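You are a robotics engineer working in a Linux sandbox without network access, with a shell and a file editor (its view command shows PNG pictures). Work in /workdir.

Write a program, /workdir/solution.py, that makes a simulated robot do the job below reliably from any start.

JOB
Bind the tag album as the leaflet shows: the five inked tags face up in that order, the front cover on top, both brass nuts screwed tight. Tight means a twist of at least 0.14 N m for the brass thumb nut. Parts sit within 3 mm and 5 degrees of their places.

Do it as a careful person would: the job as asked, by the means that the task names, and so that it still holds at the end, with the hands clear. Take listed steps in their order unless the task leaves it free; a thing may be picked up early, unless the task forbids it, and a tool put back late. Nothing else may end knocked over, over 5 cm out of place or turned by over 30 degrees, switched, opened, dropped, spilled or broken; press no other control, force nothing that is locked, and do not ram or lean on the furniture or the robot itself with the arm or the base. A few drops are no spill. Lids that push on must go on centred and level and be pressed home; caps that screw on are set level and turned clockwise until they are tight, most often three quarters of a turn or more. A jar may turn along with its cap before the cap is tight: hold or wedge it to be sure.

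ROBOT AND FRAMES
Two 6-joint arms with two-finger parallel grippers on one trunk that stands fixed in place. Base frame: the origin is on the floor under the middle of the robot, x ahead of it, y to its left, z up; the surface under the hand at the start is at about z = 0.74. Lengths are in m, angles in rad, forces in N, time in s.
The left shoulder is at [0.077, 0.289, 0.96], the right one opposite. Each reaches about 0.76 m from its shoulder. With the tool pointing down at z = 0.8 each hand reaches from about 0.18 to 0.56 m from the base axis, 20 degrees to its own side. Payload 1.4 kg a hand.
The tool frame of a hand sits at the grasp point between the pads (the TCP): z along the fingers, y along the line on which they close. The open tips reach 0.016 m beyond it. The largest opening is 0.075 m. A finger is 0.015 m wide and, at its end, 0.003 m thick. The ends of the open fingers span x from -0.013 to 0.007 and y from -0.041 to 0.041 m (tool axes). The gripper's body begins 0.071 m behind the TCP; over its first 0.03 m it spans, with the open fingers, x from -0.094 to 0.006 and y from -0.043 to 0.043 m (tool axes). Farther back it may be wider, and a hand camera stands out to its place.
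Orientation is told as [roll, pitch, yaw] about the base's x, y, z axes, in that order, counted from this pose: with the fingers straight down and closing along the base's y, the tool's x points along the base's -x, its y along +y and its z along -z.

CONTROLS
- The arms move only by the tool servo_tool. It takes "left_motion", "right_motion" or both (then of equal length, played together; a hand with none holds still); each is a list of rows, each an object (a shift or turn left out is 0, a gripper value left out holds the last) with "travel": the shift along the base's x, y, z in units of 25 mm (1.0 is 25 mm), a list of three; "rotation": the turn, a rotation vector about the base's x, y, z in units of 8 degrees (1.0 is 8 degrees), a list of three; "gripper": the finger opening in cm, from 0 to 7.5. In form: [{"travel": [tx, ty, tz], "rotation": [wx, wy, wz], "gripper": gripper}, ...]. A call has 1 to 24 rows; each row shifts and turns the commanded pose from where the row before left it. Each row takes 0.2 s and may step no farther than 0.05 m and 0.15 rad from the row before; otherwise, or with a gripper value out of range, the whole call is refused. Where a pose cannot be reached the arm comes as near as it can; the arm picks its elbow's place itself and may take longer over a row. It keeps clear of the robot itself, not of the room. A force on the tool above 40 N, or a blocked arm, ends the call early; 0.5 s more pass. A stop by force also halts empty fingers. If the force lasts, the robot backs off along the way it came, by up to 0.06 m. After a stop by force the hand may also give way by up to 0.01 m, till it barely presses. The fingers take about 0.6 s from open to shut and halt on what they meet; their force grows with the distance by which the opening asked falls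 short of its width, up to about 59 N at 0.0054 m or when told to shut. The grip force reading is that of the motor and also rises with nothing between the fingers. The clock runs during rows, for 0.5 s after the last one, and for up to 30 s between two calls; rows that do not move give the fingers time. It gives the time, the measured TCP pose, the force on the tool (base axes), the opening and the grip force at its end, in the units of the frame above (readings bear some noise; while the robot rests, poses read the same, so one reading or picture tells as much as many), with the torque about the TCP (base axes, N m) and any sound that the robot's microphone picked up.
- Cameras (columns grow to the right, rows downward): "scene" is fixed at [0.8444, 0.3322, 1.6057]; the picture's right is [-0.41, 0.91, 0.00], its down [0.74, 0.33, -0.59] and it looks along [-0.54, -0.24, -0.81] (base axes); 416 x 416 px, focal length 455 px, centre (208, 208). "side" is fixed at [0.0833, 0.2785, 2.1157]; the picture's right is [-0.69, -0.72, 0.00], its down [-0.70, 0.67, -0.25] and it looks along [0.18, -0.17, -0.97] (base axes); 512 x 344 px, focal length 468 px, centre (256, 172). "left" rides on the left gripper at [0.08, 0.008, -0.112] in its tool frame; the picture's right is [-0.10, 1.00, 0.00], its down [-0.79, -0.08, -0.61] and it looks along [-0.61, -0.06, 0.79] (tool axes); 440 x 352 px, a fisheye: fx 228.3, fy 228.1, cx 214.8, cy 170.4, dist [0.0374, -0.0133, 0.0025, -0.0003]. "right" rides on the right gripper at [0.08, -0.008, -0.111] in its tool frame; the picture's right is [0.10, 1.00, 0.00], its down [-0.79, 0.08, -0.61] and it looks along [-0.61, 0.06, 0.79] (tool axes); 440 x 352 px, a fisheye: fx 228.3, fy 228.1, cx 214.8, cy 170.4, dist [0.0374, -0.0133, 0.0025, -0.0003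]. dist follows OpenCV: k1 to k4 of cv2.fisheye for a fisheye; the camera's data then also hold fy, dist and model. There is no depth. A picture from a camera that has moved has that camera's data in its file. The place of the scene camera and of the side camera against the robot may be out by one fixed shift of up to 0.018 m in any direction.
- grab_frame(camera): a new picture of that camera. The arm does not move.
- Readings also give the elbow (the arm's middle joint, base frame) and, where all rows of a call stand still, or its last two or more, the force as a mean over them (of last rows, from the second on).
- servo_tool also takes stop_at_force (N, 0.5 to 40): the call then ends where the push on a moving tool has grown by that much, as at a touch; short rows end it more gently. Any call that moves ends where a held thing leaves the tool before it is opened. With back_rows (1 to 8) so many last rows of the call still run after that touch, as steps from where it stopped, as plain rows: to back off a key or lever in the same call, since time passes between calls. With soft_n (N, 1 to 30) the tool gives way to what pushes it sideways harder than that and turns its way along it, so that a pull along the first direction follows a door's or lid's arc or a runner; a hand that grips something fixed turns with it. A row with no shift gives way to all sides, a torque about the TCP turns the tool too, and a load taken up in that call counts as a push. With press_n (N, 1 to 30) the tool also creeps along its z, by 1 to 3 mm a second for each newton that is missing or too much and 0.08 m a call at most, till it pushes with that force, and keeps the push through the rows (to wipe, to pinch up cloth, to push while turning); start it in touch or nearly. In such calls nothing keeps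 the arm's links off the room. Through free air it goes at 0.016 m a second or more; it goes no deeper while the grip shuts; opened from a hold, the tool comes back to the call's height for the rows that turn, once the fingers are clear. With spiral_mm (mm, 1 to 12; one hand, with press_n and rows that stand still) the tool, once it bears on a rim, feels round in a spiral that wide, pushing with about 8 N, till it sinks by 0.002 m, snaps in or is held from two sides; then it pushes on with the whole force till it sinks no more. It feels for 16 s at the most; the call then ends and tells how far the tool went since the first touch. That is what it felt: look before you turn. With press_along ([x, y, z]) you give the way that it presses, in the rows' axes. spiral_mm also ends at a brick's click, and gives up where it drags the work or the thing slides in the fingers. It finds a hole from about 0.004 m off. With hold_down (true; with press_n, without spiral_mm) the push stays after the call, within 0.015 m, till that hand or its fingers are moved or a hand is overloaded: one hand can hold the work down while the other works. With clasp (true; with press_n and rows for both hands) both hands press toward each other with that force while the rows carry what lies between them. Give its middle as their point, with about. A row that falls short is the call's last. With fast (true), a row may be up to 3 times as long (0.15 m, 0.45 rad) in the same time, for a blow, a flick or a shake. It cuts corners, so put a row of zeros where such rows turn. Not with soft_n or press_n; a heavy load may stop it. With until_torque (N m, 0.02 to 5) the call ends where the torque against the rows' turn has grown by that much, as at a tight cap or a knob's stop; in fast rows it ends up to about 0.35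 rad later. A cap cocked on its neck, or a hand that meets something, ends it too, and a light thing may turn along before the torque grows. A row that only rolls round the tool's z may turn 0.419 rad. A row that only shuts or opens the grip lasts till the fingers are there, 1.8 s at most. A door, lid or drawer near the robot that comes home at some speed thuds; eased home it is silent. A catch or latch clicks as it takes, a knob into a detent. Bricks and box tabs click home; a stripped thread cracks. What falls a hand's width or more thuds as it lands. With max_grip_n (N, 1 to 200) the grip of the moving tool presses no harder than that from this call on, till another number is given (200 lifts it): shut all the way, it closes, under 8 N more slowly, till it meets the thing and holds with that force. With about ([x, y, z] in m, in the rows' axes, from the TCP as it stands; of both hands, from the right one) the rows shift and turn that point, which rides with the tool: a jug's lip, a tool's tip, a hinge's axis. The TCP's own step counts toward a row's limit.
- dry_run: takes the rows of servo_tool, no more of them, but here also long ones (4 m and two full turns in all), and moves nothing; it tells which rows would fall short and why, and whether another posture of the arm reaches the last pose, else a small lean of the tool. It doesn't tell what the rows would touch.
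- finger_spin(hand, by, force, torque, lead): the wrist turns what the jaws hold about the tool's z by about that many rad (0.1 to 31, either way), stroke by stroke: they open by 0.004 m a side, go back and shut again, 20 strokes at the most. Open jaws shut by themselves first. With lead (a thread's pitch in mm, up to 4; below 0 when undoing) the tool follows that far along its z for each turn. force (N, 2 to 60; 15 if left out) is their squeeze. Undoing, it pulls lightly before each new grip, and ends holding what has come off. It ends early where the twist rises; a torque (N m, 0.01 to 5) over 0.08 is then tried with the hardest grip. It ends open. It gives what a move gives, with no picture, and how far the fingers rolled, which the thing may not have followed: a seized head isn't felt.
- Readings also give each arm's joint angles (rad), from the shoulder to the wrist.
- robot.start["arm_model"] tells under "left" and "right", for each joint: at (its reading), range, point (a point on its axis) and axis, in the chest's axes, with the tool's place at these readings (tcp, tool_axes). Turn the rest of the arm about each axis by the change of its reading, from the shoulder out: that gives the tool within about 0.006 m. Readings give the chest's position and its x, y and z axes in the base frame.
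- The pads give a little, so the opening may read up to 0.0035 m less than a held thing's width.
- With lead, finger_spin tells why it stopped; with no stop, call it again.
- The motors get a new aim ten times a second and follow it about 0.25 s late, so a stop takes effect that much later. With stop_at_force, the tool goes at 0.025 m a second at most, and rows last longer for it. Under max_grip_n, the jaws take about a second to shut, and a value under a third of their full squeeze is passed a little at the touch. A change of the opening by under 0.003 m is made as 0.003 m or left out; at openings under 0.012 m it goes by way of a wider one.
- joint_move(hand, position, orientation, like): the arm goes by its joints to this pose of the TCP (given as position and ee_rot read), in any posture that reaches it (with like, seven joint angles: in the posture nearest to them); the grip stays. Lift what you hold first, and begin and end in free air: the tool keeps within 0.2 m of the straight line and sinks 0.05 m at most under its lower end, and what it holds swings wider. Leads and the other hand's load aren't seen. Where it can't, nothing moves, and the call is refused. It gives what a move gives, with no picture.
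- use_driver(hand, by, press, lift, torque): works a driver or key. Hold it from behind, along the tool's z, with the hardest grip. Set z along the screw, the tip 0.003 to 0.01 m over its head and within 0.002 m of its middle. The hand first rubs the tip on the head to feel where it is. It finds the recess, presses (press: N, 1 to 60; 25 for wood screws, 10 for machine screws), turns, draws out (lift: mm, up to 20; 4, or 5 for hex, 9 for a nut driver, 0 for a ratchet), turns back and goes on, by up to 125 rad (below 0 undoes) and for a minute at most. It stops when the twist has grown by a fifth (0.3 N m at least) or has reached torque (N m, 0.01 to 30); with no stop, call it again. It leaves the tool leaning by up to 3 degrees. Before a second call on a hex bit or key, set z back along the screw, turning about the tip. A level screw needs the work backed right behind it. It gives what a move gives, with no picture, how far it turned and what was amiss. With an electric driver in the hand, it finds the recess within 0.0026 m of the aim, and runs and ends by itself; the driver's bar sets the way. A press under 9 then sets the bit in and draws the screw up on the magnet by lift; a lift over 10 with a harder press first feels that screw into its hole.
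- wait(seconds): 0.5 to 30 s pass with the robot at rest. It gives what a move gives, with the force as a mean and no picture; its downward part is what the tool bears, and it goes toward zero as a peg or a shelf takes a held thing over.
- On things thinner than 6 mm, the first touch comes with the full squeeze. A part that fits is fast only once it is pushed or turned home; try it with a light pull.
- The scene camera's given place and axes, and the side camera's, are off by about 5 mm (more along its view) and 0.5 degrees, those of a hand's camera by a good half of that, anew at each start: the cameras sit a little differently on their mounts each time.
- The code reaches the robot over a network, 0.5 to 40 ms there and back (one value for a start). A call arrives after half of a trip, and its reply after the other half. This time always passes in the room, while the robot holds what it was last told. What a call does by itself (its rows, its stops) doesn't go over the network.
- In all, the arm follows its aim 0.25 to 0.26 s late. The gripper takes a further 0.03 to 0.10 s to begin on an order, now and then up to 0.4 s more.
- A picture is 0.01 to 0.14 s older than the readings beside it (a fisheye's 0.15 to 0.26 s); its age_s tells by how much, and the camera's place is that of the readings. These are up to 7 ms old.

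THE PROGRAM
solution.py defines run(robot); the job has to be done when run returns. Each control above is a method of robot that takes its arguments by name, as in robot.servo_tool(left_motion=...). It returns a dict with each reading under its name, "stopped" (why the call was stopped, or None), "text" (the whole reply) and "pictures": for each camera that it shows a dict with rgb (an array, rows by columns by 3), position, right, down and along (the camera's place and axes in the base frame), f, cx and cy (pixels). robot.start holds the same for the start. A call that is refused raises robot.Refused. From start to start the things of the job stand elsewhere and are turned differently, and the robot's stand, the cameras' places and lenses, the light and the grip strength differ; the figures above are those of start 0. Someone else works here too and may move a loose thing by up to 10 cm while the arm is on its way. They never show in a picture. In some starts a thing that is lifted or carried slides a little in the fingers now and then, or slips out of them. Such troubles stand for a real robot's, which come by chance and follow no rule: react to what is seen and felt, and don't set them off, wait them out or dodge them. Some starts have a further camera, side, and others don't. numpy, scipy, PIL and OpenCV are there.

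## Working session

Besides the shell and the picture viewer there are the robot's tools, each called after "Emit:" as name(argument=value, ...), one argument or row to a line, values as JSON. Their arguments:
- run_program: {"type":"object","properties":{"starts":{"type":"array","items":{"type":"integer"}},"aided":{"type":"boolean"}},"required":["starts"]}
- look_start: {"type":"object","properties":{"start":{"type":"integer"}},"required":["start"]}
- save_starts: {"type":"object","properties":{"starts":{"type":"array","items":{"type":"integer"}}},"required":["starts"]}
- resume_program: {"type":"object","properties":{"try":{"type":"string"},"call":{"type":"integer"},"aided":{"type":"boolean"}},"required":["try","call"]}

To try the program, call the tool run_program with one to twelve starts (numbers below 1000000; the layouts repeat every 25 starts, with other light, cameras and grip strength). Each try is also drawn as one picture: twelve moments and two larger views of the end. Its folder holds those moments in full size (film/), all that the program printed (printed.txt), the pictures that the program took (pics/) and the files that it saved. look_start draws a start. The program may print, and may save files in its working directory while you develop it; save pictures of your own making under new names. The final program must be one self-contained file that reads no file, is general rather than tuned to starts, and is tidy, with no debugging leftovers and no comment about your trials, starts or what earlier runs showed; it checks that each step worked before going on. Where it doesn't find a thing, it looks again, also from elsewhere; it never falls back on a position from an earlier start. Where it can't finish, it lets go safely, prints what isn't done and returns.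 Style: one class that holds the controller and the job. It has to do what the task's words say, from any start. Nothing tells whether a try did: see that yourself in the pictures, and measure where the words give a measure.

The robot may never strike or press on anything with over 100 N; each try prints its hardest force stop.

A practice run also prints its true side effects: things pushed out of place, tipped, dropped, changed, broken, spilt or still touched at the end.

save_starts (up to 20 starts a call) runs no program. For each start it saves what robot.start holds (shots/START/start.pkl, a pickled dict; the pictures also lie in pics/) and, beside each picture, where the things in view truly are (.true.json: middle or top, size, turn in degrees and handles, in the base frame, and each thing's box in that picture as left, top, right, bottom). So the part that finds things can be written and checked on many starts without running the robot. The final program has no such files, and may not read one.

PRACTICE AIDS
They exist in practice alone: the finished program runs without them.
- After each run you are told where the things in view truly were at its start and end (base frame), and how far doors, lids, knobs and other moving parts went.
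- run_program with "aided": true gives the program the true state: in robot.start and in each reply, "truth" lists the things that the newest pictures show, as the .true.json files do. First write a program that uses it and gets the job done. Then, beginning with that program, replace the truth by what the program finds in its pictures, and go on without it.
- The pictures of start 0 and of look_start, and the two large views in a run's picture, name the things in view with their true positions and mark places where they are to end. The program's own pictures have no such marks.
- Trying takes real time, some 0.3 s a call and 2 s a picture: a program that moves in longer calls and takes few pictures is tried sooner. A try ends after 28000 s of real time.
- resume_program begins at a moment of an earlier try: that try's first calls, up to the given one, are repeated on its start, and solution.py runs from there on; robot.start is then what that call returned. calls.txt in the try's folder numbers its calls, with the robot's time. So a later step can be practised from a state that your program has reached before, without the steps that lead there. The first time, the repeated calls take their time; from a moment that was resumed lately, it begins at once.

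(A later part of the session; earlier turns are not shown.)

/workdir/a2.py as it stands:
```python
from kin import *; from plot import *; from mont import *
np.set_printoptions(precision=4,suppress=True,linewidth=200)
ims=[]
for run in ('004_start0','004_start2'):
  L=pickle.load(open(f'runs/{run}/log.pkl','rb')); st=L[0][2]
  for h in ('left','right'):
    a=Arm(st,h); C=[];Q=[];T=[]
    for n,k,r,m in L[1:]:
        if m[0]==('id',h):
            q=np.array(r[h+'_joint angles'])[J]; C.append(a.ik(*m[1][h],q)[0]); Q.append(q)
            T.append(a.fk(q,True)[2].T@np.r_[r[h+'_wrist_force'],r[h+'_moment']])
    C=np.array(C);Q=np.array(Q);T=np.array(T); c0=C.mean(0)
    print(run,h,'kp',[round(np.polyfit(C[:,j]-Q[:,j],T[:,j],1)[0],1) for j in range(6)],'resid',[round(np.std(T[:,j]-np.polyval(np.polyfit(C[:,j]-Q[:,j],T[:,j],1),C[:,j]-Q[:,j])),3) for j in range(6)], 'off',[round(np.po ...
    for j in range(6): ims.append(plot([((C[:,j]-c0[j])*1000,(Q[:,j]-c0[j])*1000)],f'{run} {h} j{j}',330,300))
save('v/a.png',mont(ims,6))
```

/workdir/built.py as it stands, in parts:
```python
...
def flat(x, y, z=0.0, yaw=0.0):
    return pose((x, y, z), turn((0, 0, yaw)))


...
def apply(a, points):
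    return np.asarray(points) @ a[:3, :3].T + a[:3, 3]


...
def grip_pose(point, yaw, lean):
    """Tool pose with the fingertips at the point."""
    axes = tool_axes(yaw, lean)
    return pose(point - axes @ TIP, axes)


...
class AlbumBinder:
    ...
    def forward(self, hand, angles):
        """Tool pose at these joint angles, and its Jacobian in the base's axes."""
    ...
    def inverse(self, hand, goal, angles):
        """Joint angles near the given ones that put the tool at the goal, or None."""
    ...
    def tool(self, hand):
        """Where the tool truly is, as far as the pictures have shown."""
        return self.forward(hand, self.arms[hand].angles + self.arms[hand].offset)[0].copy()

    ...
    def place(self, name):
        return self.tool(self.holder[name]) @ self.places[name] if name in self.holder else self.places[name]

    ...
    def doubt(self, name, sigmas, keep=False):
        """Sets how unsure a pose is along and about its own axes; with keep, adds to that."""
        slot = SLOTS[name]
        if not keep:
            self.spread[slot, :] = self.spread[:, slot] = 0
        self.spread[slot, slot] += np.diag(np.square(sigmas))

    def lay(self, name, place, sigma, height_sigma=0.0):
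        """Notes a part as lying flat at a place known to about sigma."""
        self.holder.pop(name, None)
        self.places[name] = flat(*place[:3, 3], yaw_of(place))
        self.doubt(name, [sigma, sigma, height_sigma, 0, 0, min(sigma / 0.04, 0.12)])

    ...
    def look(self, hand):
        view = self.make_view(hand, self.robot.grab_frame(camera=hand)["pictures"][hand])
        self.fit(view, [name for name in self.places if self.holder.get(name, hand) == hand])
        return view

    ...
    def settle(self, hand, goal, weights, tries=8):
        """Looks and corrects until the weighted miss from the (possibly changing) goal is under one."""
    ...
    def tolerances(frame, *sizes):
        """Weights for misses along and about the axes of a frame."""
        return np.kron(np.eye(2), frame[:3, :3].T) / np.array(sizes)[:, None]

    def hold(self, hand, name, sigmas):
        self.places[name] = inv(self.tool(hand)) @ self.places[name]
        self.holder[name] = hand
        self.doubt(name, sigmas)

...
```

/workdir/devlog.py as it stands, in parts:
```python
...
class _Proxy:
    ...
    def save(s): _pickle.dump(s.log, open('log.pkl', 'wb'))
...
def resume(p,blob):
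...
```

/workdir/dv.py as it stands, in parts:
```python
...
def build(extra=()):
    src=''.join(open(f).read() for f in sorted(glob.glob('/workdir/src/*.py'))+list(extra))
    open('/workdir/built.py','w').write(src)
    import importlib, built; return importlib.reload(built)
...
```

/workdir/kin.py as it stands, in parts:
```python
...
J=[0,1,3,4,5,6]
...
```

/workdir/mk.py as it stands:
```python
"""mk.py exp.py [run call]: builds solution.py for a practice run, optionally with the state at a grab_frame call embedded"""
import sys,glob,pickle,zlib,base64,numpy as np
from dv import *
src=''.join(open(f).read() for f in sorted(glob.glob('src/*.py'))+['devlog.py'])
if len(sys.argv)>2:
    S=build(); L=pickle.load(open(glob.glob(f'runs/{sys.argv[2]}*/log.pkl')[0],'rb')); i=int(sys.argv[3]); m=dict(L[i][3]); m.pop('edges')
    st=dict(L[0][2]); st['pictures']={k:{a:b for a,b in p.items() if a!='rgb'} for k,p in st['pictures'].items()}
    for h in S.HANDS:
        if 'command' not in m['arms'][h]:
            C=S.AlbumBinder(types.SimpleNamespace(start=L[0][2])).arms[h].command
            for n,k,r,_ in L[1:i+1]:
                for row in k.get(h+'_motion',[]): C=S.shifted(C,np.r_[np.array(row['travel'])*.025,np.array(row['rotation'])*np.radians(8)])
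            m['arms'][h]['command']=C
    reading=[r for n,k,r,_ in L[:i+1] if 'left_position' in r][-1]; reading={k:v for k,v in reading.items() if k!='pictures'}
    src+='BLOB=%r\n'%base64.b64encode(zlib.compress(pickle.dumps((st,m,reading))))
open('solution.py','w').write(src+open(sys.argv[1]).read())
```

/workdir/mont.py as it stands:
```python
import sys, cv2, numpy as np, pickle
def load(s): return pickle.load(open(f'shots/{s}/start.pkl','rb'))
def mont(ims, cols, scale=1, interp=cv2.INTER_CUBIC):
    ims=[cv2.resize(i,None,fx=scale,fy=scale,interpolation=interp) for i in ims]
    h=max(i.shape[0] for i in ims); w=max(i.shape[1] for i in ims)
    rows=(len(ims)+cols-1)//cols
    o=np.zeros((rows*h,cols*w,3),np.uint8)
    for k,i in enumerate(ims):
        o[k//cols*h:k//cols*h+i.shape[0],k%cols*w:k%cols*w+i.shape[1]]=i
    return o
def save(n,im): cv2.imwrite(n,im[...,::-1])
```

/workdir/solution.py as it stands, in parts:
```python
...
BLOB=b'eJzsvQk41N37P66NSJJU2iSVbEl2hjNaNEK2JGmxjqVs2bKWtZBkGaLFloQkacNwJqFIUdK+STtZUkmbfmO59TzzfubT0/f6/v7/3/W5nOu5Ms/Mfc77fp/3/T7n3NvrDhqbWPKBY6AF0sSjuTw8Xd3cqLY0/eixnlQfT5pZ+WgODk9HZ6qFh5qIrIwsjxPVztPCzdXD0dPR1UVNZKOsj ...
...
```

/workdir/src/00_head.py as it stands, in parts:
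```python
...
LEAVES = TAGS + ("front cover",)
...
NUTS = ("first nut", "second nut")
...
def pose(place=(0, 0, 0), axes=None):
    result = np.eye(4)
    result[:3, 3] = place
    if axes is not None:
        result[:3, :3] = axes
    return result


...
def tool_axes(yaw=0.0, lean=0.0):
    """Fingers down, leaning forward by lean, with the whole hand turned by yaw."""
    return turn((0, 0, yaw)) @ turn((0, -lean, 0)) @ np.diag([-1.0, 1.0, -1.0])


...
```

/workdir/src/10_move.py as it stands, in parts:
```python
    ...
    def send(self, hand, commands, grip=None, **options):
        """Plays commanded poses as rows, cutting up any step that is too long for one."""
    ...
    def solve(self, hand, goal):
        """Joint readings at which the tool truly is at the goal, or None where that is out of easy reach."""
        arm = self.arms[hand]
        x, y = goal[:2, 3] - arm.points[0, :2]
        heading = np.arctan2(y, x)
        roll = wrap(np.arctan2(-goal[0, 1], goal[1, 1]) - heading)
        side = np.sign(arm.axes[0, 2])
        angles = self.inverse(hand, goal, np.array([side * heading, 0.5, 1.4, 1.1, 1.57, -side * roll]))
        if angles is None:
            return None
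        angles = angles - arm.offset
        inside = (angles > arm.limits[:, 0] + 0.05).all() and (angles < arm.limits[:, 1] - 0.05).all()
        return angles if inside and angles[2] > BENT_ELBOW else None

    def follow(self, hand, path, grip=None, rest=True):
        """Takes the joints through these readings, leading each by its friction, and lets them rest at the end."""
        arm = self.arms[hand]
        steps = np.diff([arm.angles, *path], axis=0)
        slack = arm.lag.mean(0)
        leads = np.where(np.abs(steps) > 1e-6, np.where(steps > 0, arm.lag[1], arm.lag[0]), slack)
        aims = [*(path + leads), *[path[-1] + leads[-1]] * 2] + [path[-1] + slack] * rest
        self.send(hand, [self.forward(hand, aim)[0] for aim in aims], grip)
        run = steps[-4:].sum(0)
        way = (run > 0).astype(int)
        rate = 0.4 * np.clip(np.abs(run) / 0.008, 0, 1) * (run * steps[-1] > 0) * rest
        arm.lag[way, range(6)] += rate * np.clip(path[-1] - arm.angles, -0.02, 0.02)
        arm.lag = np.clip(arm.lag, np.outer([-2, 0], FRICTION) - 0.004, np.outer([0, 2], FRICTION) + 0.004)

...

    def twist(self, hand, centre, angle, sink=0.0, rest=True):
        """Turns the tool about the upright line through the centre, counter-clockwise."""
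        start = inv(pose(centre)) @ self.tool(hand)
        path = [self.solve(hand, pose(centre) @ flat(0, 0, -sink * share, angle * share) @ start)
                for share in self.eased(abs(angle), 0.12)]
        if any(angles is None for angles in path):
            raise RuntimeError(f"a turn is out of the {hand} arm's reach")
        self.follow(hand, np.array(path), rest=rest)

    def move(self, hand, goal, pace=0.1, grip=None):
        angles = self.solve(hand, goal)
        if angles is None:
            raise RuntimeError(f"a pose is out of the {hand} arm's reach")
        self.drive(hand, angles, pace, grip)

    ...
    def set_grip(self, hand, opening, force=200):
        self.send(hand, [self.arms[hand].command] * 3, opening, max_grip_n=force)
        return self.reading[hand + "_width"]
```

```bash
cd /workdir; python a2.py; cat > a9.py <<'E'
from dv import *; import kin
S=build(); L=pickle.load(open('runs/012_start5/log.pkl','rb')); b=S.AlbumBinder(types.SimpleNamespace(start=pickle.load(open('runs/010_start5/log.pkl','rb'))[0][2])); h='right'
for i in range(1,24):
    if L[i][0]!='grab_frame': continue
    m=L[i][3]['arms'][h]; r=L[i-1][2]
    if 'right_moment' not in r: continue
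    q=m['angles']; c=b.inverse(h,m['command'],q); J=b.forward(h,q)[1]
    print(i,(c-q)*1000,J.T@np.r_[r['right_wrist_force'],r['right_moment']],q)
E
python a9.py
```

```text
004_start0 left kp [np.float64(-19.0), np.float64(-17.8), np.float64(-36.6), np.float64(4.7), np.float64(2.0), np.float64(-2.4)] resid [np.float64(0.237), np.float64(0.452), np.float64(0.411), np.float64(0.411), np.float64(0.098), np.float64(0.06)] off [np.float64(0.02), np.float64(0.11), np.float64(0.04), np.float64(0.12), np.float64(-0.0), np.float64(-0.02)]
004_start0 right kp [np.float64(-26.3), np.float64(-19.2), np.float64(-38.5), np.float64(3.8), np.float64(3.5), np.float64(-3.1)] resid [np.float64(0.199), np.float64(0.44), np.float64(0.432), np.float64(0.42), np.float64(0.081), np.float64(0.057)] off [np.float64(-0.01), np.float64(0.06), np.float64(0.1), np.float64(0.1), np.float64(-0.01), np.float64(-0.02)]
004_start2 left kp [np.float64(-22.1), np.float64(-21.6), np.float64(-35.6), np.float64(5.4), np.float64(2.5), np.float64(-2.8)] resid [np.float64(0.223), np.float64(0.368), np.float64(0.359), np.float64(0.321), np.float64(0.092), np.float64(0.053)] off [np.float64(-0.01), np.float64(0.04), np.float64(0.16), np.float64(0.12), np.float64(0.0), np.float64(-0.01)]
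004_start2 right kp [np.float64(-16.2), np.float64(-21.7), np.float64(-29.5), np.float64(2.4), np.float64(1.8), np.float64(-3.3)] resid [np.float64(0.205), np.float64(0.375), np.float64(0.418), np.float64(0.323), np.float64(0.083), np.float64(0.05)] off [np.float64(0.0), np.float64(0.02), np.float64(-0.02), np.float64(0.06), np.float64(0.01), np.float64(-0.01)]
1 [-0.4  16.45 -2.23  1.07  0.99  0.02] [ 0.   -0.01  0.17  0.17 -0.01 -0.03] [0.7  0.89 1.33 0.96 1.53 0.1 ]
3 [ -8.24 -29.96   2.58  -8.85 -17.24  15.31] [-0.15 -0.02 -1.11 -1.02  0.13  0.02] [0.64 0.84 1.42 0.9  1.52 0.64]
5 [ -9.2  -33.37   3.61 -11.64 -20.05  12.53] [-0.05 -0.14 -1.22 -0.97  0.1   0.14] [0.6  0.75 1.59 0.81 1.51 1.2 ]
7 [  9.44 -30.08   3.48 -27.02  14.96  32.82] [-0.19 -0.01 -1.1  -0.99 -0.04  0.03] [0.6  0.65 1.77 0.73 1.52 1.78]
11 [  1.23 -12.63  -2.04   1.76   0.44  -0.67] [ 0.19 -0.22 -0.71 -0.57 -0.09  0.08] [0.69 0.89 1.35 0.94 1.51 0.06]
13 [ 1.12  3.14 -9.38  1.59  3.68  2.57] [-0.15  0.65  0.57  0.16  0.04 -0.05] [0.71 0.87 1.36 0.93 1.54 0.07]
16 [ -7.62 -33.25  10.06 -13.65 -17.47  15.1 ] [-0.43 -0.82 -1.85 -1.28  0.11  0.08] [0.65 0.83 1.44 0.89 1.53 0.62]
18 [ -7.68 -35.98  11.34 -17.51  19.94  22.04] [ 0.31 -0.39 -1.44 -1.06 -0.2   0.16] [0.61 0.75 1.58 0.81 1.54 1.17]
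20 [  5.58 -31.04   2.27 -28.31  19.67  61.91] [ 0.09 -0.06 -0.37 -0.54  0.04 -0.34] [0.61 0.66 1.75 0.75 1.55 1.72]
```

```bash
cd /workdir; python - <<'E'
s=open('src/10_move.py').read()
s=s.replace('def follow(self, hand, path, grip=None, rest=True):','def follow(self, hand, path, grip=None, rest=True, press=0.0):')
s=s.replace('''        aims = [*(path + leads),''','''        loads = np.array([-press * self.forward(hand, angles)[1][2] / STIFFNESS for angles in path])
        leads, slack = leads + loads, slack + loads[-1]
        aims = [*(path + leads),''')
s=s.replace('(run * steps[-1] > 0) * rest','(run * steps[-1] > 0) * (rest and not press)')
s=s.replace('def twist(self, hand, centre, angle, sink=0.0, rest=True):','def twist(self, hand, centre, angle, sink=0.0, rest=True, press=0.0):').replace('np.array(path), rest=rest)','np.array(path), rest=rest, press=press)')
open('src/10_move.py','w').write(s)
s=open('src/00_head.py').read()
s=s.replace('BENT_ELBOW','STIFFNESS = np.array([80.0, 80.0, 80.0, 10.0, 10.0, 10.0])  # N m a radian\nBENT_ELBOW',1)
open('src/00_head.py','w').write(s)
E
cat > exp11.py <<'E'

def run(robot):
    p=_Proxy(robot); b=resume(p,BLOB)
    try:
        n=NUTS[0]; h='right'; arm=b.arms[h]
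        b.move('left',pose((.33,.22,.86),tool_axes(-1.3,.7)))
        def tell(tag):
            b.doubt('album back',[.003,.003,0,0,0,.05],keep=True); b.doubt('front cover',[.003,.003,0,0,0,.05],keep=True)
            b.look(h); T=p.log[-1][2]['truth']; N=min([t for t in T if 'nut' in t['name']],key=lambda t:-t['centre'][1]); B=[t for t in T if 'back' in t['name']][0]; r=b.reading
            print(tag,'nut',N['centre'],N['yaw'],N['tilt'],'back',B['yaw'],B['tilt'],'F',r['right_wrist_force'],'M',r['right_moment'],'lag',(b.inverse(h,arm.command,arm.angles)-arm.angles)*1000,'dq',(arm.angles-q0)*1000,r['right_width'],r.get('sound',''))
        for k in LEAVES[:5]: b.places.pop(k)
        q0=arm.angles.copy(); b.set_grip(h,0,200); tell('start')
        print(b.forward(h,q0)[1][2]*1000)
        for F in (0,4,8,12,16,20,24,16,8,0):
            b.follow(h,np.array([q0]),press=F); tell(F)
        for j,amp in ((5,.02),(4,.03),(3,.03)):
            for k in (1,2,3,0,-1,-2,-3,0):
                c=q0+arm.lag.mean(0)-20*b.forward(h,q0)[1][2]/STIFFNESS+np.eye(6)[j]*amp*k
                b.send(h,[b.forward(h,c)[0]]*3); tell(f'j{j} {k}')
    finally: p.save()
E
python mk.py exp11.py 011 29
```

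```text
(no output)
```

Emit:
resume_program(
  try="011_start5",
  call=226,
  aided=true,
)

```text
start 5: the program ran to its end; ended at 308 s after 71 calls; force stops 0; side effects: album nut is still touched; picture: runs/013_start5/film.png
truly, at the start (base frame, m): album back middle [0.394, -0.055, 0.755], turned -101.0 degrees; blue album tag middle [0.348, 0.189, 0.757], turned -79.0 degrees; green album tag middle [0.483, 0.217, 0.757], turned -79.0 degrees; yellow album tag middle [0.365, 0.105, 0.757], turned -79.0 degrees; orange album tag middle [0.331, 0.274, 0.757], turned -79.0 degrees; pink album tag middle [0.37, -0.242, 0.757], turned -97.0 degrees; album front cover middle [0.36, -0.327, 0.758], turned -97.0 degrees; brass thumb nut middle [0.481, -0.261, 0.754], turned 83.0 degrees; brass thumb nut middle [0.483, -0.315, 0.754], turned 160.0 degrees; album tag board middle [0.408, 0.202, 0.748], turned -79.0 degrees; album cover board middle [0.422, -0.335, 0.748], turned -97.0 degrees; album leaflet middle [0.696, -0.079, 0.873], turned -85.0 degrees
truly, at the end (base frame, m): album back middle [0.388, -0.055, 0.755], turned -100.0 degrees; blue album tag middle [0.387, -0.054, 0.747], turned -100.0 degrees; green album tag middle [0.387, -0.054, 0.749], turned -100.0 degrees; yellow album tag middle [0.387, -0.054, 0.752], turned -100.0 degrees; orange album tag middle [0.387, -0.054, 0.754], turned -100.0 degrees; pink album tag middle [0.387, -0.055, 0.756], turned -100.0 degrees; album front cover middle [0.387, -0.055, 0.76], turned -100.0 degrees; brass thumb nut middle [0.357, -0.031, 0.773], turned 102.0 degrees; brass thumb nut middle [0.483, -0.315, 0.754], turned 160.0 degrees; album tag board middle [0.408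, 0.202, 0.748], turned -79.0 degrees; album cover board middle [0.422, -0.335, 0.748], turned -97.0 degrees; album leaflet middle [0.696, -0.079, 0.873], turned -85.0 degrees
.0184 
j4 3 nut [0.357, -0.031, 0.773] 102.0 0 back -100.0 0 F [-0.6, 1.9, 18.8] M [0.08, 0.17, 0.0] lag [ -5.4  94.2  38.4 -95.6  85.8   1.1] dq [ 5.  4.  2. -9. 26. -4.] 0.0184 
j4 0 nut [0.358, -0.031, 0.773] 102.0 0 back -100.0 0 F [-0.6, 0.1, 18.8] M [-0.08, 0.05, 0.0] lag [ -5.4  94.2  38.4 -95.6   0.8   1.1] dq [ 5.  4.  2. -9. 21. -4.] 0.0183 
j4 -1 nut [0.357, -0.031, 0.773] 102.0 0 back -100.0 0 F [1.4, 1.6, 18.7] M [-0.11, -0.02, 0.04] lag [ -5.4  94.2  38.4 -95.6 -24.2  -0.9] dq [ 5.  4.  2. -9. 16. -2.] 0.0183 
j4 -2 nut [0.357, -0.031, 0.773] 102.0 0 back -100.0 0 F [2.5, 1.2, 17.7] M [-0.2, -0.04, -0.03] lag [ -2.4  94.2  38.4 -95.6 -45.2  -0.9] dq [ 2.  4.  2. -9.  7. -2.] 0.0183 
j4 -3 nut [0.357, -0.031, 0.773] 102.0 0 back -100.0 0 F [2.3, -0.4, 17.5] M [-0.2, -0.12, 0.0] lag [ -0.4  94.2  38.4 -95.6 -61.2   1.1] dq [ 0.  4.  2. -9. -7. -4.] 0.0183 
j4 0 nut [0.357, -0.031, 0.773] 102.0 0 back -100.0 0 F [1.3, 2.0, 18.8] M [-0.08, 0.0, 0.0] lag [ -0.4  94.2  36.4 -94.6  21.8  -0.9] dq [  0.   4.   4. -10.   0.  -2.] 0.0183 
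j3 1 nut [0.357, -0.031, 0.773] 102.0 0 back -100.0 0 F [1.6, 2.3, 19.7] M [-0.04, -0.02, 0.06] lag [  1.6  94.2  36.4 -65.6  21.8   1.1] dq [-2.  4.  4. -9.  0. -4.] 0.0183 
j3 2 nut [0.357, -0.031, 0.773] 102.0 0 back -100.0 0 F [2.9, 1.6, 17.6] M [-0.02, -0.06, 0.01] lag [  1.6  94.2  36.4 -37.6  21.8   1.1] dq [-2.  4.  4. -7.  0. -4.] 0.0183 
j3 3 nut [0.357, -0.031, 0.773] 102.0 0 back -100.0 0 F [-0.1, -0.2, 15.1] M [0.06, -0.14, 0.0] lag [  1.6  94.2  36.4 -11.6  21.8   1.1] dq [-2.  4.  4. -3.  0. -4.] 0.0183 
j3 0 nut [0.357, -0.031, 0.773] 102.0 0 back -100.0 0 F [-2.2, -1.6, 16.7] M [-0.04, -0.03, 0.02] lag [  1.6  92.2  38.4 -95.6  21.8   1.1] dq [-2.  6.  2. -9.  0. -4.] 0.0183 
j3 -1 nut [0.357, -0.031, 0.773] 102.0 0 back -100.0 0 F [-2.7, -3.3, 18.7] M [-0.06, 0.01, 0.01] lag [   1.6   92.2   38.4 -125.6   21.8   -0.9] dq [-2.  6.  2. -9.  0. -2.] 0.0183 
j3 -2 nut [0.357, -0.031, 0.773] 102.0 0 back -100.0 0 F [-0.8, -0.4, 19.6] M [-0.15, 0.1, -0.01] lag [   1.6   92.2   38.4 -154.6   21.8   -0.9] dq [ -2.   6.   2. -10.   0.  -2.] 0.0183 
j3 -3 nut [0.357, -0.031, 0.773] 102.0 0 back -100.0 0 F [-1.4, -1.6, 20.6] M [-0.19, 0.12, -0.02] lag [  -0.4   92.2   38.4 -182.6   21.8   -0.9] dq [  0.   6.   2. -12.   0.  -2.] 0.0183 
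j3 0 nut [0.357, -0.031, 0.773] 102.0 0 back -100.0 0 F [-0.3, -0.4, 18.6] M [-0.05, 0.02, -0.01] lag [ -0.4  92.2  38.4 -95.6  21.8  -0.9] dq [ 0.  6.  2. -9.  0. -2.] 0.0183
```

```bash
cd /workdir; cat runs/013_start5/printed.txt | sed 's/nut \[0.3/[/; s/  */ /g' | cut -c1-220 | head -28
```

```text
start [57, -0.031, 0.773] 100.0 0 back -100.0 0 F [-2.2, -0.4, 2.1] M [0.03, -0.07, -0.06] lag [-0.4 15.5 -2.2 -0.9 1. 0. ] dq [0. 0. 0. 0. 0. 0.] 0.0184 
[ 0. -384.5 -178.5 52.7 -10.4 1.5]
0 [57, -0.031, 0.774] 100.0 0 back -100.0 0 F [-0.6, -0.3, 1.3] M [0.01, -0.04, -0.03] lag [-0.4 3. -4.2 1.1 1. 0. ] dq [ 0. -1. 0. 0. 0. 0.] 0.0184 
4 [57, -0.031, 0.773] 100.0 0 back -100.0 0 F [-0.2, 0.0, 5.3] M [-0.04, -0.09, 0.0] lag [ -0.4 21.2 4.7 -17. 3.2 -0.6] dq [ 0. 0. 0. -3. 2. 0.] 0.0184 
8 [57, -0.031, 0.773] 100.0 0 back -100.0 0 F [1.3, 1.4, 7.3] M [-0.08, -0.02, 0.0] lag [ -2.4 40.5 13.6 -36.1 7.3 -1.1] dq [ 2. 0. 0. -5. 2. 0.] 0.0184 
12 [57, -0.031, 0.773] 100.0 0 back -100.0 0 F [-1.9, -0.8, 10.1] M [-0.12, -0.04, 0.02] lag [ -0.4 57.7 22.5 -57.2 11.5 -1.7] dq [ 0. 2. 0. -5. 2. 0.] 0.0184 
16 [57, -0.031, 0.773] 100.0 0 back -100.0 0 F [-1.6, -1.4, 12.1] M [-0.11, -0.02, -0.02] lag [ -0.4 76.9 29.5 -78.3 15.7 -2.3] dq [ 0. 2. 2. -5. 2. 0.] 0.0184 
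20 [57, -0.031, 0.773] 100.0 0 back -100.0 0 F [1.1, 1.7, 19.5] M [-0.16, 0.08, -0.02] lag [ -0.4 94.2 38.4 -97.4 17.8 -2.9] dq [ 0. 4. 2. -7. 4. 0.] 0.0184 
24 [57, -0.031, 0.773] 100.0 0 back -100.0 0 F [2.0, 0.8, 23.7] M [-0.17, 0.12, -0.03] lag [ -0.4 113.4 45.3 -116.5 22. -3.5] dq [ 0. 4. 4. -9. 4. 0.] 0.0184 
16 [57, -0.031, 0.773] 100.0 0 back -100.0 0 F [-1.5, -1.7, 12.1] M [-0.06, 0.06, 0.01] lag [ -0.4 76.9 29.5 -76.3 15.7 -0.3] dq [ 0. 2. 2. -7. 2. -2.] 0.0184 
8 [57, -0.031, 0.773] 100.0 0 back -100.0 0 F [-2.1, 0.1, 5.2] M [0.02, 0.01, 0.01] lag [ -2.4 40.5 11.6 -36.1 7.3 -1.1] dq [ 2. 0. 2. -5. 2. 0.] 0.0184 
0 [57, -0.031, 0.774] 100.0 0 back -100.0 0 F [-2.5, -2.6, -1.5] M [0.05, 0.0, 0.01] lag [-0.4 3. -4.2 -0.9 1. 0. ] dq [ 0. -1. 0. 2. 0. 0.] 0.0184 
j5 1 [57, -0.031, 0.773] 100.0 0 back -100.0 0 F [-1.8, -0.6, 17.8] M [-0.06, 0.04, 0.03] lag [ -0.4 94.2 38.4 -95.6 17.8 14.1] dq [ 0. 4. 2. -9. 4. 3.] 0.0184 
j5 2 [57, -0.03, 0.773] 99.0 0 back -100.0 0 F [0.0, -1.7, 18.4] M [-0.05, 0.05, 0.07] lag [ -2.4 94.2 38.4 -95.6 16.8 22.1] dq [ 2. 4. 2. -9. 5. 15.] 0.0184 
j5 3 [57, -0.03, 0.773] 99.0 0 back -100.0 0 F [1.1, -0.5, 18.6] M [-0.06, 0.07, 0.04] lag [ -0.4 94.2 38.4 -95.6 12.8 22.1] dq [ 0. 4. 2. -9. 9. 35.] 0.0184 
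j5 0 [57, -0.03, 0.773] 99.0 0 back -100.0 0 F [-2.4, -0.9, 18.2] M [-0.15, -0.06, -0.08] lag [ -0.4 94.2 40.4 -97.6 14.8 -23.9] dq [ 0. 4. 0. -7. 7. 21.] 0.0184 
j5 -1 [57, -0.031, 0.773] 101.0 0 back -100.0 0 F [-3.3, -0.8, 16.9] M [-0.19, -0.12, -0.05] lag [ -0.4 92.2 40.4 -97.6 16.8 -22.9] dq [ 0. 6. 0. -7. 5. 0.] 0.0184 
j5 -2 [57, -0.031, 0.773] 102.0 0 back -100.0 0 F [-1.6, -0.6, 17.5] M [-0.2, -0.04, -0.05] lag [ -0.4 92.2 40.4 -95.6 17.8 -21.9] dq [ 0. 6. 0. -9. 4. -21.] 0.0184 
j5 -3 [57, -0.031, 0.773] 103.0 0 back -100.0 0 F [0.2, 2.3, 17.8] M [-0.22, -0.04, -0.07] lag [ -2.4 94.2 38.4 -95.6 17.8 -25.9] dq [ 2. 4. 2. -9. 4. -37.] 0.0184 
j5 0 [57, -0.031, 0.773] 102.0 0 back -100.0 0 F [-0.2, -0.9, 16.9] M [-0.04, 0.05, 0.03] lag [ -2.4 94.2 40.4 -95.6 16.8 18.1] dq [ 2. 4. 0. -9. 5. -21.] 0.0184 
j4 1 [57, -0.031, 0.773] 102.0 0 back -100.0 0 F [1.4, 2.2, 18.8] M [-0.04, 0.14, 0.07] lag [ -2.4 94.2 38.4 -95.6 42.8 13.1] dq [ 2. 4. 2. -9. 9. -16.] 0.0184 
j4 2 [57, -0.031, 0.773] 102.0 0 back -100.0 0 F [0.6, 1.2, 19.5] M [-0.01, 0.09, 0.04] lag [ -2.4 94.2 38.4 -95.6 67.8 6.1] dq [ 2. 4. 2. -9. 14. -9.] 0.0184 
j4 3 [57, -0.031, 0.773] 102.0 0 back -100.0 0 F [-0.6, 1.9, 18.8] M [0.08, 0.17, 0.0] lag [ -5.4 94.2 38.4 -95.6 85.8 1.1] dq [ 5. 4. 2. -9. 26. -4.] 0.0184 
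j4 0 [58, -0.031, 0.773] 102.0 0 back -100.0 0 F [-0.6, 0.1, 18.8] M [-0.08, 0.05, 0.0] lag [ -5.4 94.2 38.4 -95.6 0.8 1.1] dq [ 5. 4. 2. -9. 21. -4.] 0.0183 
j4 -1 [57, -0.031, 0.773] 102.0 0 back -100.0 0 F [1.4, 1.6, 18.7] M [-0.11, -0.02, 0.04] lag [ -5.4 94.2 38.4 -95.6 -24.2 -0.9] dq [ 5. 4. 2. -9. 16. -2.] 0.0183 
j4 -2 [57, -0.031, 0.773] 102.0 0 back -100.0 0 F [2.5, 1.2, 17.7] M [-0.2, -0.04, -0.03] lag [ -2.4 94.2 38.4 -95.6 -45.2 -0.9] dq [ 2. 4. 2. -9. 7. -2.] 0.0183 
j4 -3 [57, -0.031, 0.773] 102.0 0 back -100.0 0 F [2.3, -0.4, 17.5] M [-0.2, -0.12, 0.0] lag [ -0.4 94.2 38.4 -95.6 -61.2 1.1] dq [ 0. 4. 2. -9. -7. -4.] 0.0183 
j4 0 [57, -0.031, 0.773] 102.0 0 back -100.0 0 F [1.3, 2.0, 18.8] M [-0.08, 0.0, 0.0] lag [ -0.4 94.2 36.4 -94.6 21.8 -0.9] dq [ 0. 4. 4. -10. 0. -2.] 0.0183 
```

```bash
cd /workdir; cat > exp12.py <<'E'

def run(robot):
    p=_Proxy(robot); b=resume(p,BLOB)
    try:
        n=NUTS[0]; h='right'; arm=b.arms[h]
        b.move('left',pose((.33,.25,.86),tool_axes(-1.3,.7)))
        def tell(tag):
            b.doubt('album back',[.002,.002,0,0,0,.03],keep=True); b.doubt('front cover',[.002,.002,0,0,0,.03],keep=True)
            b.look(h); T=p.log[-1][2]['truth']; N=min([t for t in T if 'nut' in t['name']],key=lambda t:-t['centre'][1]); B=[t for t in T if 'back' in t['name']][0]; r=b.reading
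            print(tag,N['centre'],N['foot_top_z'],N['yaw'],N['tilt'],'back',B['yaw'],B['tilt'],'F',r['right_wrist_force'],'Mz',r['right_moment'][2],'lag5',round((b.inverse(h,arm.command,arm.angles)-arm.angles)[5]*1000),r['right_width'],[v for k,v in r.items() if 'sound' in k])
        for k in LEAVES[:5]: b.places.pop(k)
        b.set_grip(h,0,200); tell('start'); high=0
        for stroke in range(22):
            for part in range(4):
                b.twist(h,apply(b.tool(h),[0.003,0,0]),-.45,sink=.0002,rest=False,press=12 if not high else 22)
                if part in (1,3) or b.reading['right_moment'][2]>.12: tell(f'{stroke}.{part}')
                high+=b.reading['right_moment'][2]>.14
                if high>5: break
            b.follow(h,np.array([arm.angles])); b.set_grip(h,.04)
            if high>5: tell('end'); break
            if n in b.holder: b.lay(n,b.place(n),.002,.001)
            b.twist(h,apply(b.tool(h),[0.003,0,0]),.6-np.arctan2(-b.tool(h)[0,1],b.tool(h)[1,1]))
            b.doubt(n,[.003,.003,.001,0,0,0],keep=True); b.look(h)
            goal=lambda: grip_pose(b.places[n][:3,3]+[0,0,-.007],0.6,0)
            b.move(h,goal(),pace=.03); b.say=lambda *a:None
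            b.settle(h,goal,b.tolerances(flat(0,0,0,.6),.002,.002,.002,.035,.035,.1),3)
            b.set_grip(h,0,200); b.hold(h,n,[.001,.002,.0005,.01,.01,0])
    finally: p.save()
E
python mk.py exp12.py 011 29
```

```text
(no output)
```

Emit:
resume_program(
  try="011_start5",
  call=226,
  aided=true,
)

```text
start 5: the program crashed; ended at 683 s after 279 calls; force stops 0; side effects: none; picture: runs/014_start5/film.png
truly, at the start (base frame, m): album back middle [0.394, -0.055, 0.755], turned -101.0 degrees; blue album tag middle [0.348, 0.189, 0.757], turned -79.0 degrees; green album tag middle [0.483, 0.217, 0.757], turned -79.0 degrees; yellow album tag middle [0.365, 0.105, 0.757], turned -79.0 degrees; orange album tag middle [0.331, 0.274, 0.757], turned -79.0 degrees; pink album tag middle [0.37, -0.242, 0.757], turned -97.0 degrees; album front cover middle [0.36, -0.327, 0.758], turned -97.0 degrees; brass thumb nut middle [0.481, -0.261, 0.754], turned 83.0 degrees; brass thumb nut middle [0.483, -0.315, 0.754], turned 160.0 degrees; album tag board middle [0.408, 0.202, 0.748], turned -79.0 degrees; album cover board middle [0.422, -0.335, 0.748], turned -97.0 degrees; album leaflet middle [0.696, -0.079, 0.873], turned -85.0 degrees
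truly, at the end (base frame, m): album back middle [0.366, -0.071, 0.755], turned -99.0 degrees; blue album tag middle [0.366, -0.071, 0.747], turned -100.0 degrees; green album tag middle [0.366, -0.071, 0.75], turned -100.0 degrees; yellow album tag middle [0.366, -0.071, 0.752], turned -100.0 degrees; orange album tag middle [0.366, -0.071, 0.754], turned -100.0 degrees; pink album tag middle [0.365, -0.071, 0.757], turned -99.0 degrees; album front cover middle [0.365, -0.071, 0.76], turned -99.0 degrees; brass thumb nut middle [0.335, -0.047, 0.771], turned -25.0 degrees; brass thumb nut middle [0.483, -0.315, 0.754], turned 160.0 degrees; album tag board middle [0.408, 0.202, 0.748], turned -79.0 degrees; album leaflet middle [0.696, -0.079, 0.873], turned -85.0 degrees; album cover board middle [0.422, -0.335, 0.748], turned -97.0 degrees
5, 0.777] -40.0 0 back -104.0 0 F [1.6, 2.6, 8.4] Mz 0.11 lag5 19 0.0 []
8.3 [0.359, -0.026, 0.771] [0.765, 0.777] -91.0 0 back -104.0 0 F [1.8, 1.1, 8.5] Mz 0.09 lag5 24 0.0 []
9.1 [0.368, -0.02, 0.771] [0.765, 0.777] -145.0 0 back -107.0 0 F [2.5, 2.4, 9.3] Mz 0.04 lag5 14 0.0187 []
9.3 [0.369, -0.02, 0.771] [0.765, 0.777] 165.0 0 back -107.0 0 F [1.9, 1.0, 7.3] Mz 0.08 lag5 22 0.0187 []
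10.1 [0.369, -0.019, 0.771] [0.765, 0.777] 117.0 0 back -108.0 0 F [1.7, 2.2, 8.9] Mz 0.05 lag5 14 0.0 []
10.3 [0.369, -0.019, 0.771] [0.765, 0.777] 66.0 0 back -108.0 0 F [1.6, 0.3, 9.0] Mz 0.09 lag5 19 0.0 []
11.1 [0.38, -0.015, 0.771] [0.765, 0.777] 15.0 0 back -110.0 0 F [1.5, 1.2, 9.7] Mz 0.05 lag5 10 0.0 []
11.3 [0.38, -0.015, 0.771] [0.765, 0.777] -37.0 0 back -110.0 0 F [3.2, 2.2, 9.2] Mz 0.07 lag5 6 0.0 []
12.1 [0.368, -0.021, 0.771] [0.765, 0.777] -31.0 0 back -105.0 0 F [4.0, 4.4, 3.0] Mz 0.02 lag5 7 0.0 []
12.3 [0.356, -0.03, 0.771] [0.765, 0.777] -31.0 0 back -105.0 0 F [2.2, 0.3, 8.9] Mz 0.07 lag5 18 0.0 []
13.1 [0.346, -0.038, 0.771] [0.765, 0.777] -29.0 0 back -104.0 0 F [0.3, 0.5, 10.3] Mz 0.08 lag5 18 0.0 []
13.3 [0.346, -0.038, 0.771] [0.765, 0.777] -29.0 0 back -104.0 0 F [2.0, 0.5, 10.8] Mz 0.12 lag5 14 0.0 []
14.1 [0.335, -0.047, 0.771] [0.765, 0.777] -25.0 0 back -99.0 0 F [2.8, 0.9, 10.8] Mz 0.06 lag5 21 0.0 []
14.3 [0.335, -0.047, 0.771] [0.765, 0.777] -25.0 0 back -99.0 0 F [1.5, 0.3, 11.3] Mz 0.08 lag5 15 0.0 []
15.1 [0.335, -0.047, 0.771] [0.765, 0.777] -25.0 0 back -99.0 0 F [2.0, 2.1, 11.0] Mz 0.05 lag5 6 0.0 []
15.3 [0.335, -0.047, 0.771] [0.765, 0.777] -25.0 0 back -99.0 0 F [1.1, 0.3, 10.0] Mz 0.03 lag5 8 0.0 []
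16.1 [0.335, -0.047, 0.771] [0.765, 0.777] -25.0 0 back -99.0 0 F [0.8, 3.3, 10.4] Mz 0.08 lag5 5 0.0 []
16.3 [0.335, -0.047, 0.771] [0.765, 0.777] -25.0 0 back -99.0 0 F [3.1, 1.2, 10.4] Mz 0.05 lag5 4 0.0 []
Traceback (most recent call last):
  File "solution.py", line 619, in run
    b.twist(h,apply(b.tool(h),[0.003,0,0]),.6-np.arctan2(-b.tool(h)[0,1],b.tool(h)[1,1]))
    ~~~~~~~^^^^^^^^^^^^^^^^^^^^^^^^^^^^^^^^^^^^^^^^^^^^^^^^^^^^^^^^^^^^^^^^^^^^^^^^^^^^^^
  File "solution.py", line 265, in twist
    raise RuntimeError(f"a turn is out of the {hand} arm's reach")
RuntimeError: a turn is out of the right arm's reach
```

```bash
cd /workdir; head -19 runs/014_start5/printed.txt | cut -c1-150; python vw.py 014 10-20,100-135 -s 1.5 -b 130,70,300,220 -c 6
```

```text
start [0.357, -0.031, 0.773] [0.767, 0.779] 100.0 0 back -100.0 0 F [-2.0, -0.5, 2.0] Mz -0.06 lag5 0 0.0184 []
0.1 [0.357, -0.031, 0.773] [0.767, 0.779] 50.0 0 back -100.0 0 F [1.9, 2.4, 9.6] Mz 0.05 lag5 24 0.0184 []
0.3 [0.357, -0.031, 0.773] [0.767, 0.779] -1.0 0 back -100.0 0 F [3.4, 1.4, 9.2] Mz 0.06 lag5 17 0.0183 []
1.1 [0.357, -0.031, 0.773] [0.767, 0.779] -51.0 0 back -100.0 0 F [1.8, 1.8, 10.6] Mz 0.06 lag5 22 0.0181 []
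1.3 [0.357, -0.031, 0.773] [0.767, 0.779] -102.0 0 back -101.0 0 F [1.6, 1.2, 9.9] Mz 0.07 lag5 25 0.0181 []
2.1 [0.357, -0.03, 0.773] [0.767, 0.779] -153.0 0 back -101.0 0 F [1.5, 2.2, 10.0] Mz 0.07 lag5 19 0.0184 []
2.3 [0.358, -0.03, 0.773] [0.767, 0.779] 156.0 0 back -101.0 0 F [1.0, 0.1, 8.1] Mz 0.09 lag5 21 0.0184 []
3.1 [0.358, -0.03, 0.773] [0.767, 0.779] 105.0 0 back -101.0 0 F [-0.1, 1.7, 8.4] Mz 0.06 lag5 20 0.0187 []
3.3 [0.358, -0.03, 0.772] [0.766, 0.778] 54.0 0 back -101.0 0 F [2.8, 0.9, 8.4] Mz 0.03 lag5 19 0.0187 []
4.1 [0.358, -0.03, 0.772] [0.766, 0.778] 3.0 0 back -102.0 0 F [1.4, 2.0, 8.9] Mz 0.01 lag5 22 0.0187 []
4.3 [0.358, -0.03, 0.772] [0.766, 0.778] -47.0 0 back -102.0 0 F [2.3, 0.8, 9.1] Mz 0.06 lag5 22 0.0187 []
5.1 [0.358, -0.028, 0.772] [0.766, 0.778] -98.0 0 back -103.0 0 F [2.7, 2.6, 9.5] Mz 0.05 lag5 13 0.0185 []
5.3 [0.358, -0.028, 0.772] [0.766, 0.778] -149.0 0 back -103.0 0 F [3.4, 2.3, 9.2] Mz 0.0 lag5 15 0.0185 []
6.1 [0.358, -0.028, 0.772] [0.766, 0.778] 160.0 0 back -103.0 0 F [2.6, 2.2, 10.5] Mz 0.09 lag5 14 0.0182 []
6.3 [0.358, -0.027, 0.772] [0.766, 0.778] 109.0 0 back -103.0 0 F [1.4, 0.0, 9.4] Mz 0.07 lag5 20 0.0183 []
7.1 [0.358, -0.027, 0.772] [0.766, 0.778] 58.0 0 back -103.0 0 F [1.6, 1.8, 8.4] Mz 0.08 lag5 15 0.0182 []
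7.3 [0.358, -0.026, 0.772] [0.766, 0.778] 7.0 0 back -104.0 0 F [2.6, 0.7, 8.2] Mz 0.08 lag5 20 0.0182 []
8.1 [0.358, -0.026, 0.771] [0.765, 0.777] -40.0 0 back -104.0 0 F [1.6, 2.6, 8.4] Mz 0.11 lag5 19 0.0 []
8.3 [0.359, -0.026, 0.771] [0.765, 0.777] -91.0 0 back -104.0 0 F [1.8, 1.1, 8.5] Mz 0.09 lag5 24 0.0 []
```

View /workdir/v/a.png

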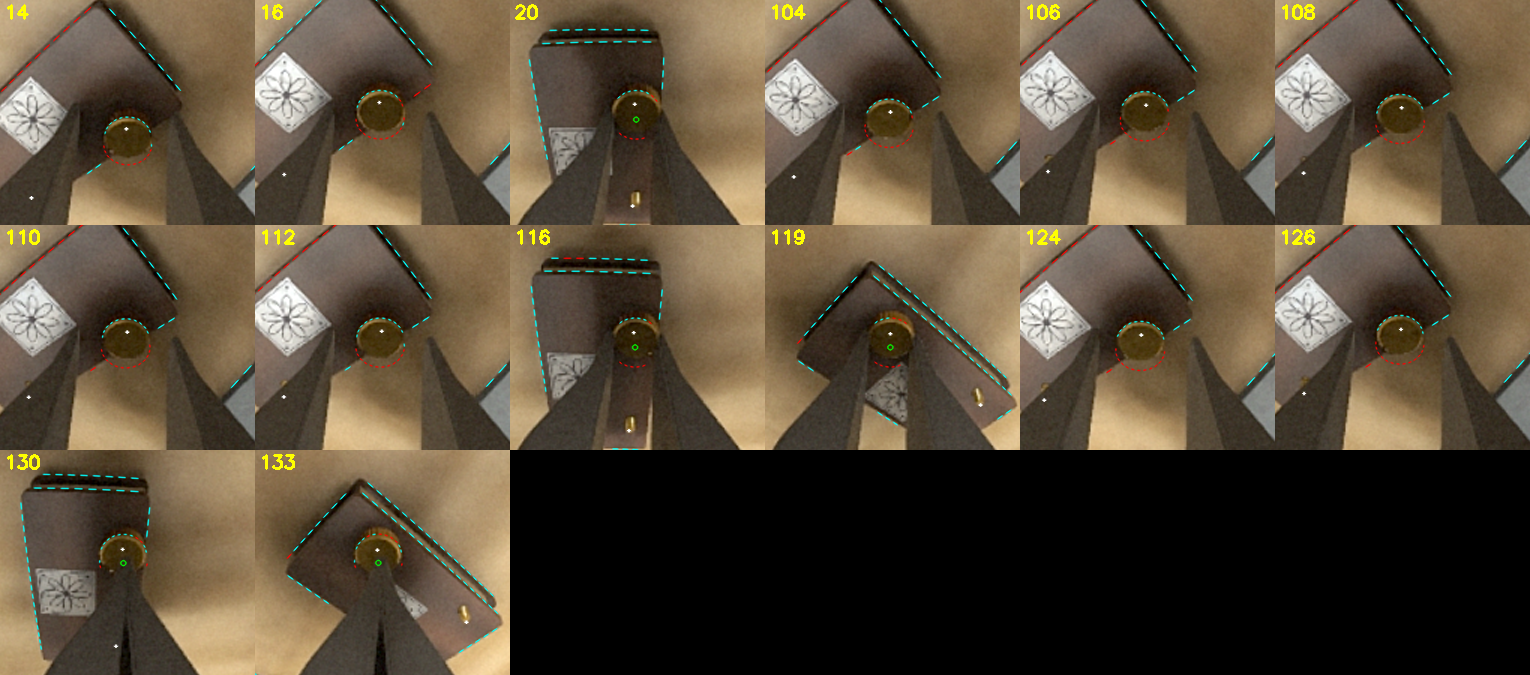

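Emit:
save_starts(
  starts=[25,26,27,28,29,30,31,32,33,34,35,36,37,38,39,40,41,42,43,44],
)

```text
shots/25: start.pkl, pics/000_scene.true.json, pics/000_right.true.json, pics/000_left.true.json, pics/000_side.true.json
shots/26: start.pkl, pics/000_scene.true.json, pics/000_right.true.json, pics/000_left.true.json, pics/000_side.true.json
shots/27: start.pkl, pics/000_scene.true.json, pics/000_right.true.json, pics/000_left.true.json, pics/000_side.true.json
shots/28: start.pkl, pics/000_scene.true.json, pics/000_right.true.json, pics/000_left.true.json, pics/000_side.true.json
shots/29: start.pkl, pics/000_scene.true.json, pics/000_right.true.json, pics/000_left.true.json, pics/000_side.true.json
shots/30: start.pkl, pics/000_scene.true.json, pics/000_right.true.json, pics/000_left.true.json, pics/000_side.true.json
shots/31: start.pkl, pics/000_scene.true.json, pics/000_right.true.json, pics/000_left.true.json, pics/000_side.true.json
shots/32: start.pkl, pics/000_scene.true.json, pics/000_right.true.json, pics/000_left.true.json, pics/000_side.true.json
shots/33: start.pkl, pics/000_scene.true.json, pics/000_right.true.json, pics/000_left.true.json, pics/000_side.true.json
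shots/34: start.pkl, pics/000_scene.true.json, pics/000_right.true.json, pics/000_left.true.json, pics/000_side.true.json
shots/35: start.pkl, pics/000_scene.true.json, pics/000_right.true.json, pics/000_left.true.json, pics/000_side.true.json
shots/36: start.pkl, pics/000_scene.true.json, pics/000_right.true.json, pics/000_left.true.json, pics/000_side.true.json
shots/37: start.pkl, pics/000_scene.true.json, pics/000_right.true.json, pics/000_left.true.json, pics/000_side.true.json
shots/38: start.pkl, pics/000_scene.true.json, pics/000_right.true.json, pics/000_left.true.json, pics/000_side.true.json
shots/39: start.pkl, pics/000_scene.true.json, pics/000_right.true.json, pics/000_left.true.json, pics/000_side.true.json
shots/40: start.pkl, pics/000_scene.true.json, pics/000_right.true.json, pics/000_left.true.json, pics/000_side.true.json
shots/41: start.pkl, pics/000_scene.true.json, pics/000_right.true.json, pics/000_left.true.json, pics/000_side.true.json
shots/42: start.pkl, pics/000_scene.true.json, pics/000_right.true.json, pics/000_left.true.json, pics/000_side.true.json
shots/43: start.pkl, pics/000_scene.true.json, pics/000_right.true.json, pics/000_left.true.json, pics/000_side.true.json
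shots/44: start.pkl, pics/000_scene.true.json, pics/000_right.true.json, pics/000_left.true.json, pics/000_side.true.json
```

```bash
cd /workdir; cat > a10.py <<'E'
from dv import *; from tr import truth; from cam import Cam
ims=[]
for s in range(25,45):
    st=load(s)
    a=Cam(st['pictures']['left']).top(.2,.75,-.05,.55,.752,.0036); c=Cam(st['pictures']['right']).top(.2,.75,-.55,.05,.752,.0036)
    im=np.hstack([a,c]).copy(); cv2.putText(im,str(s),(3,15),0,.6,(255,0,0),2); ims.append(im)
save('v/a.png',mont(ims,5))
E
python a10.py
```

```text
(no output)
```

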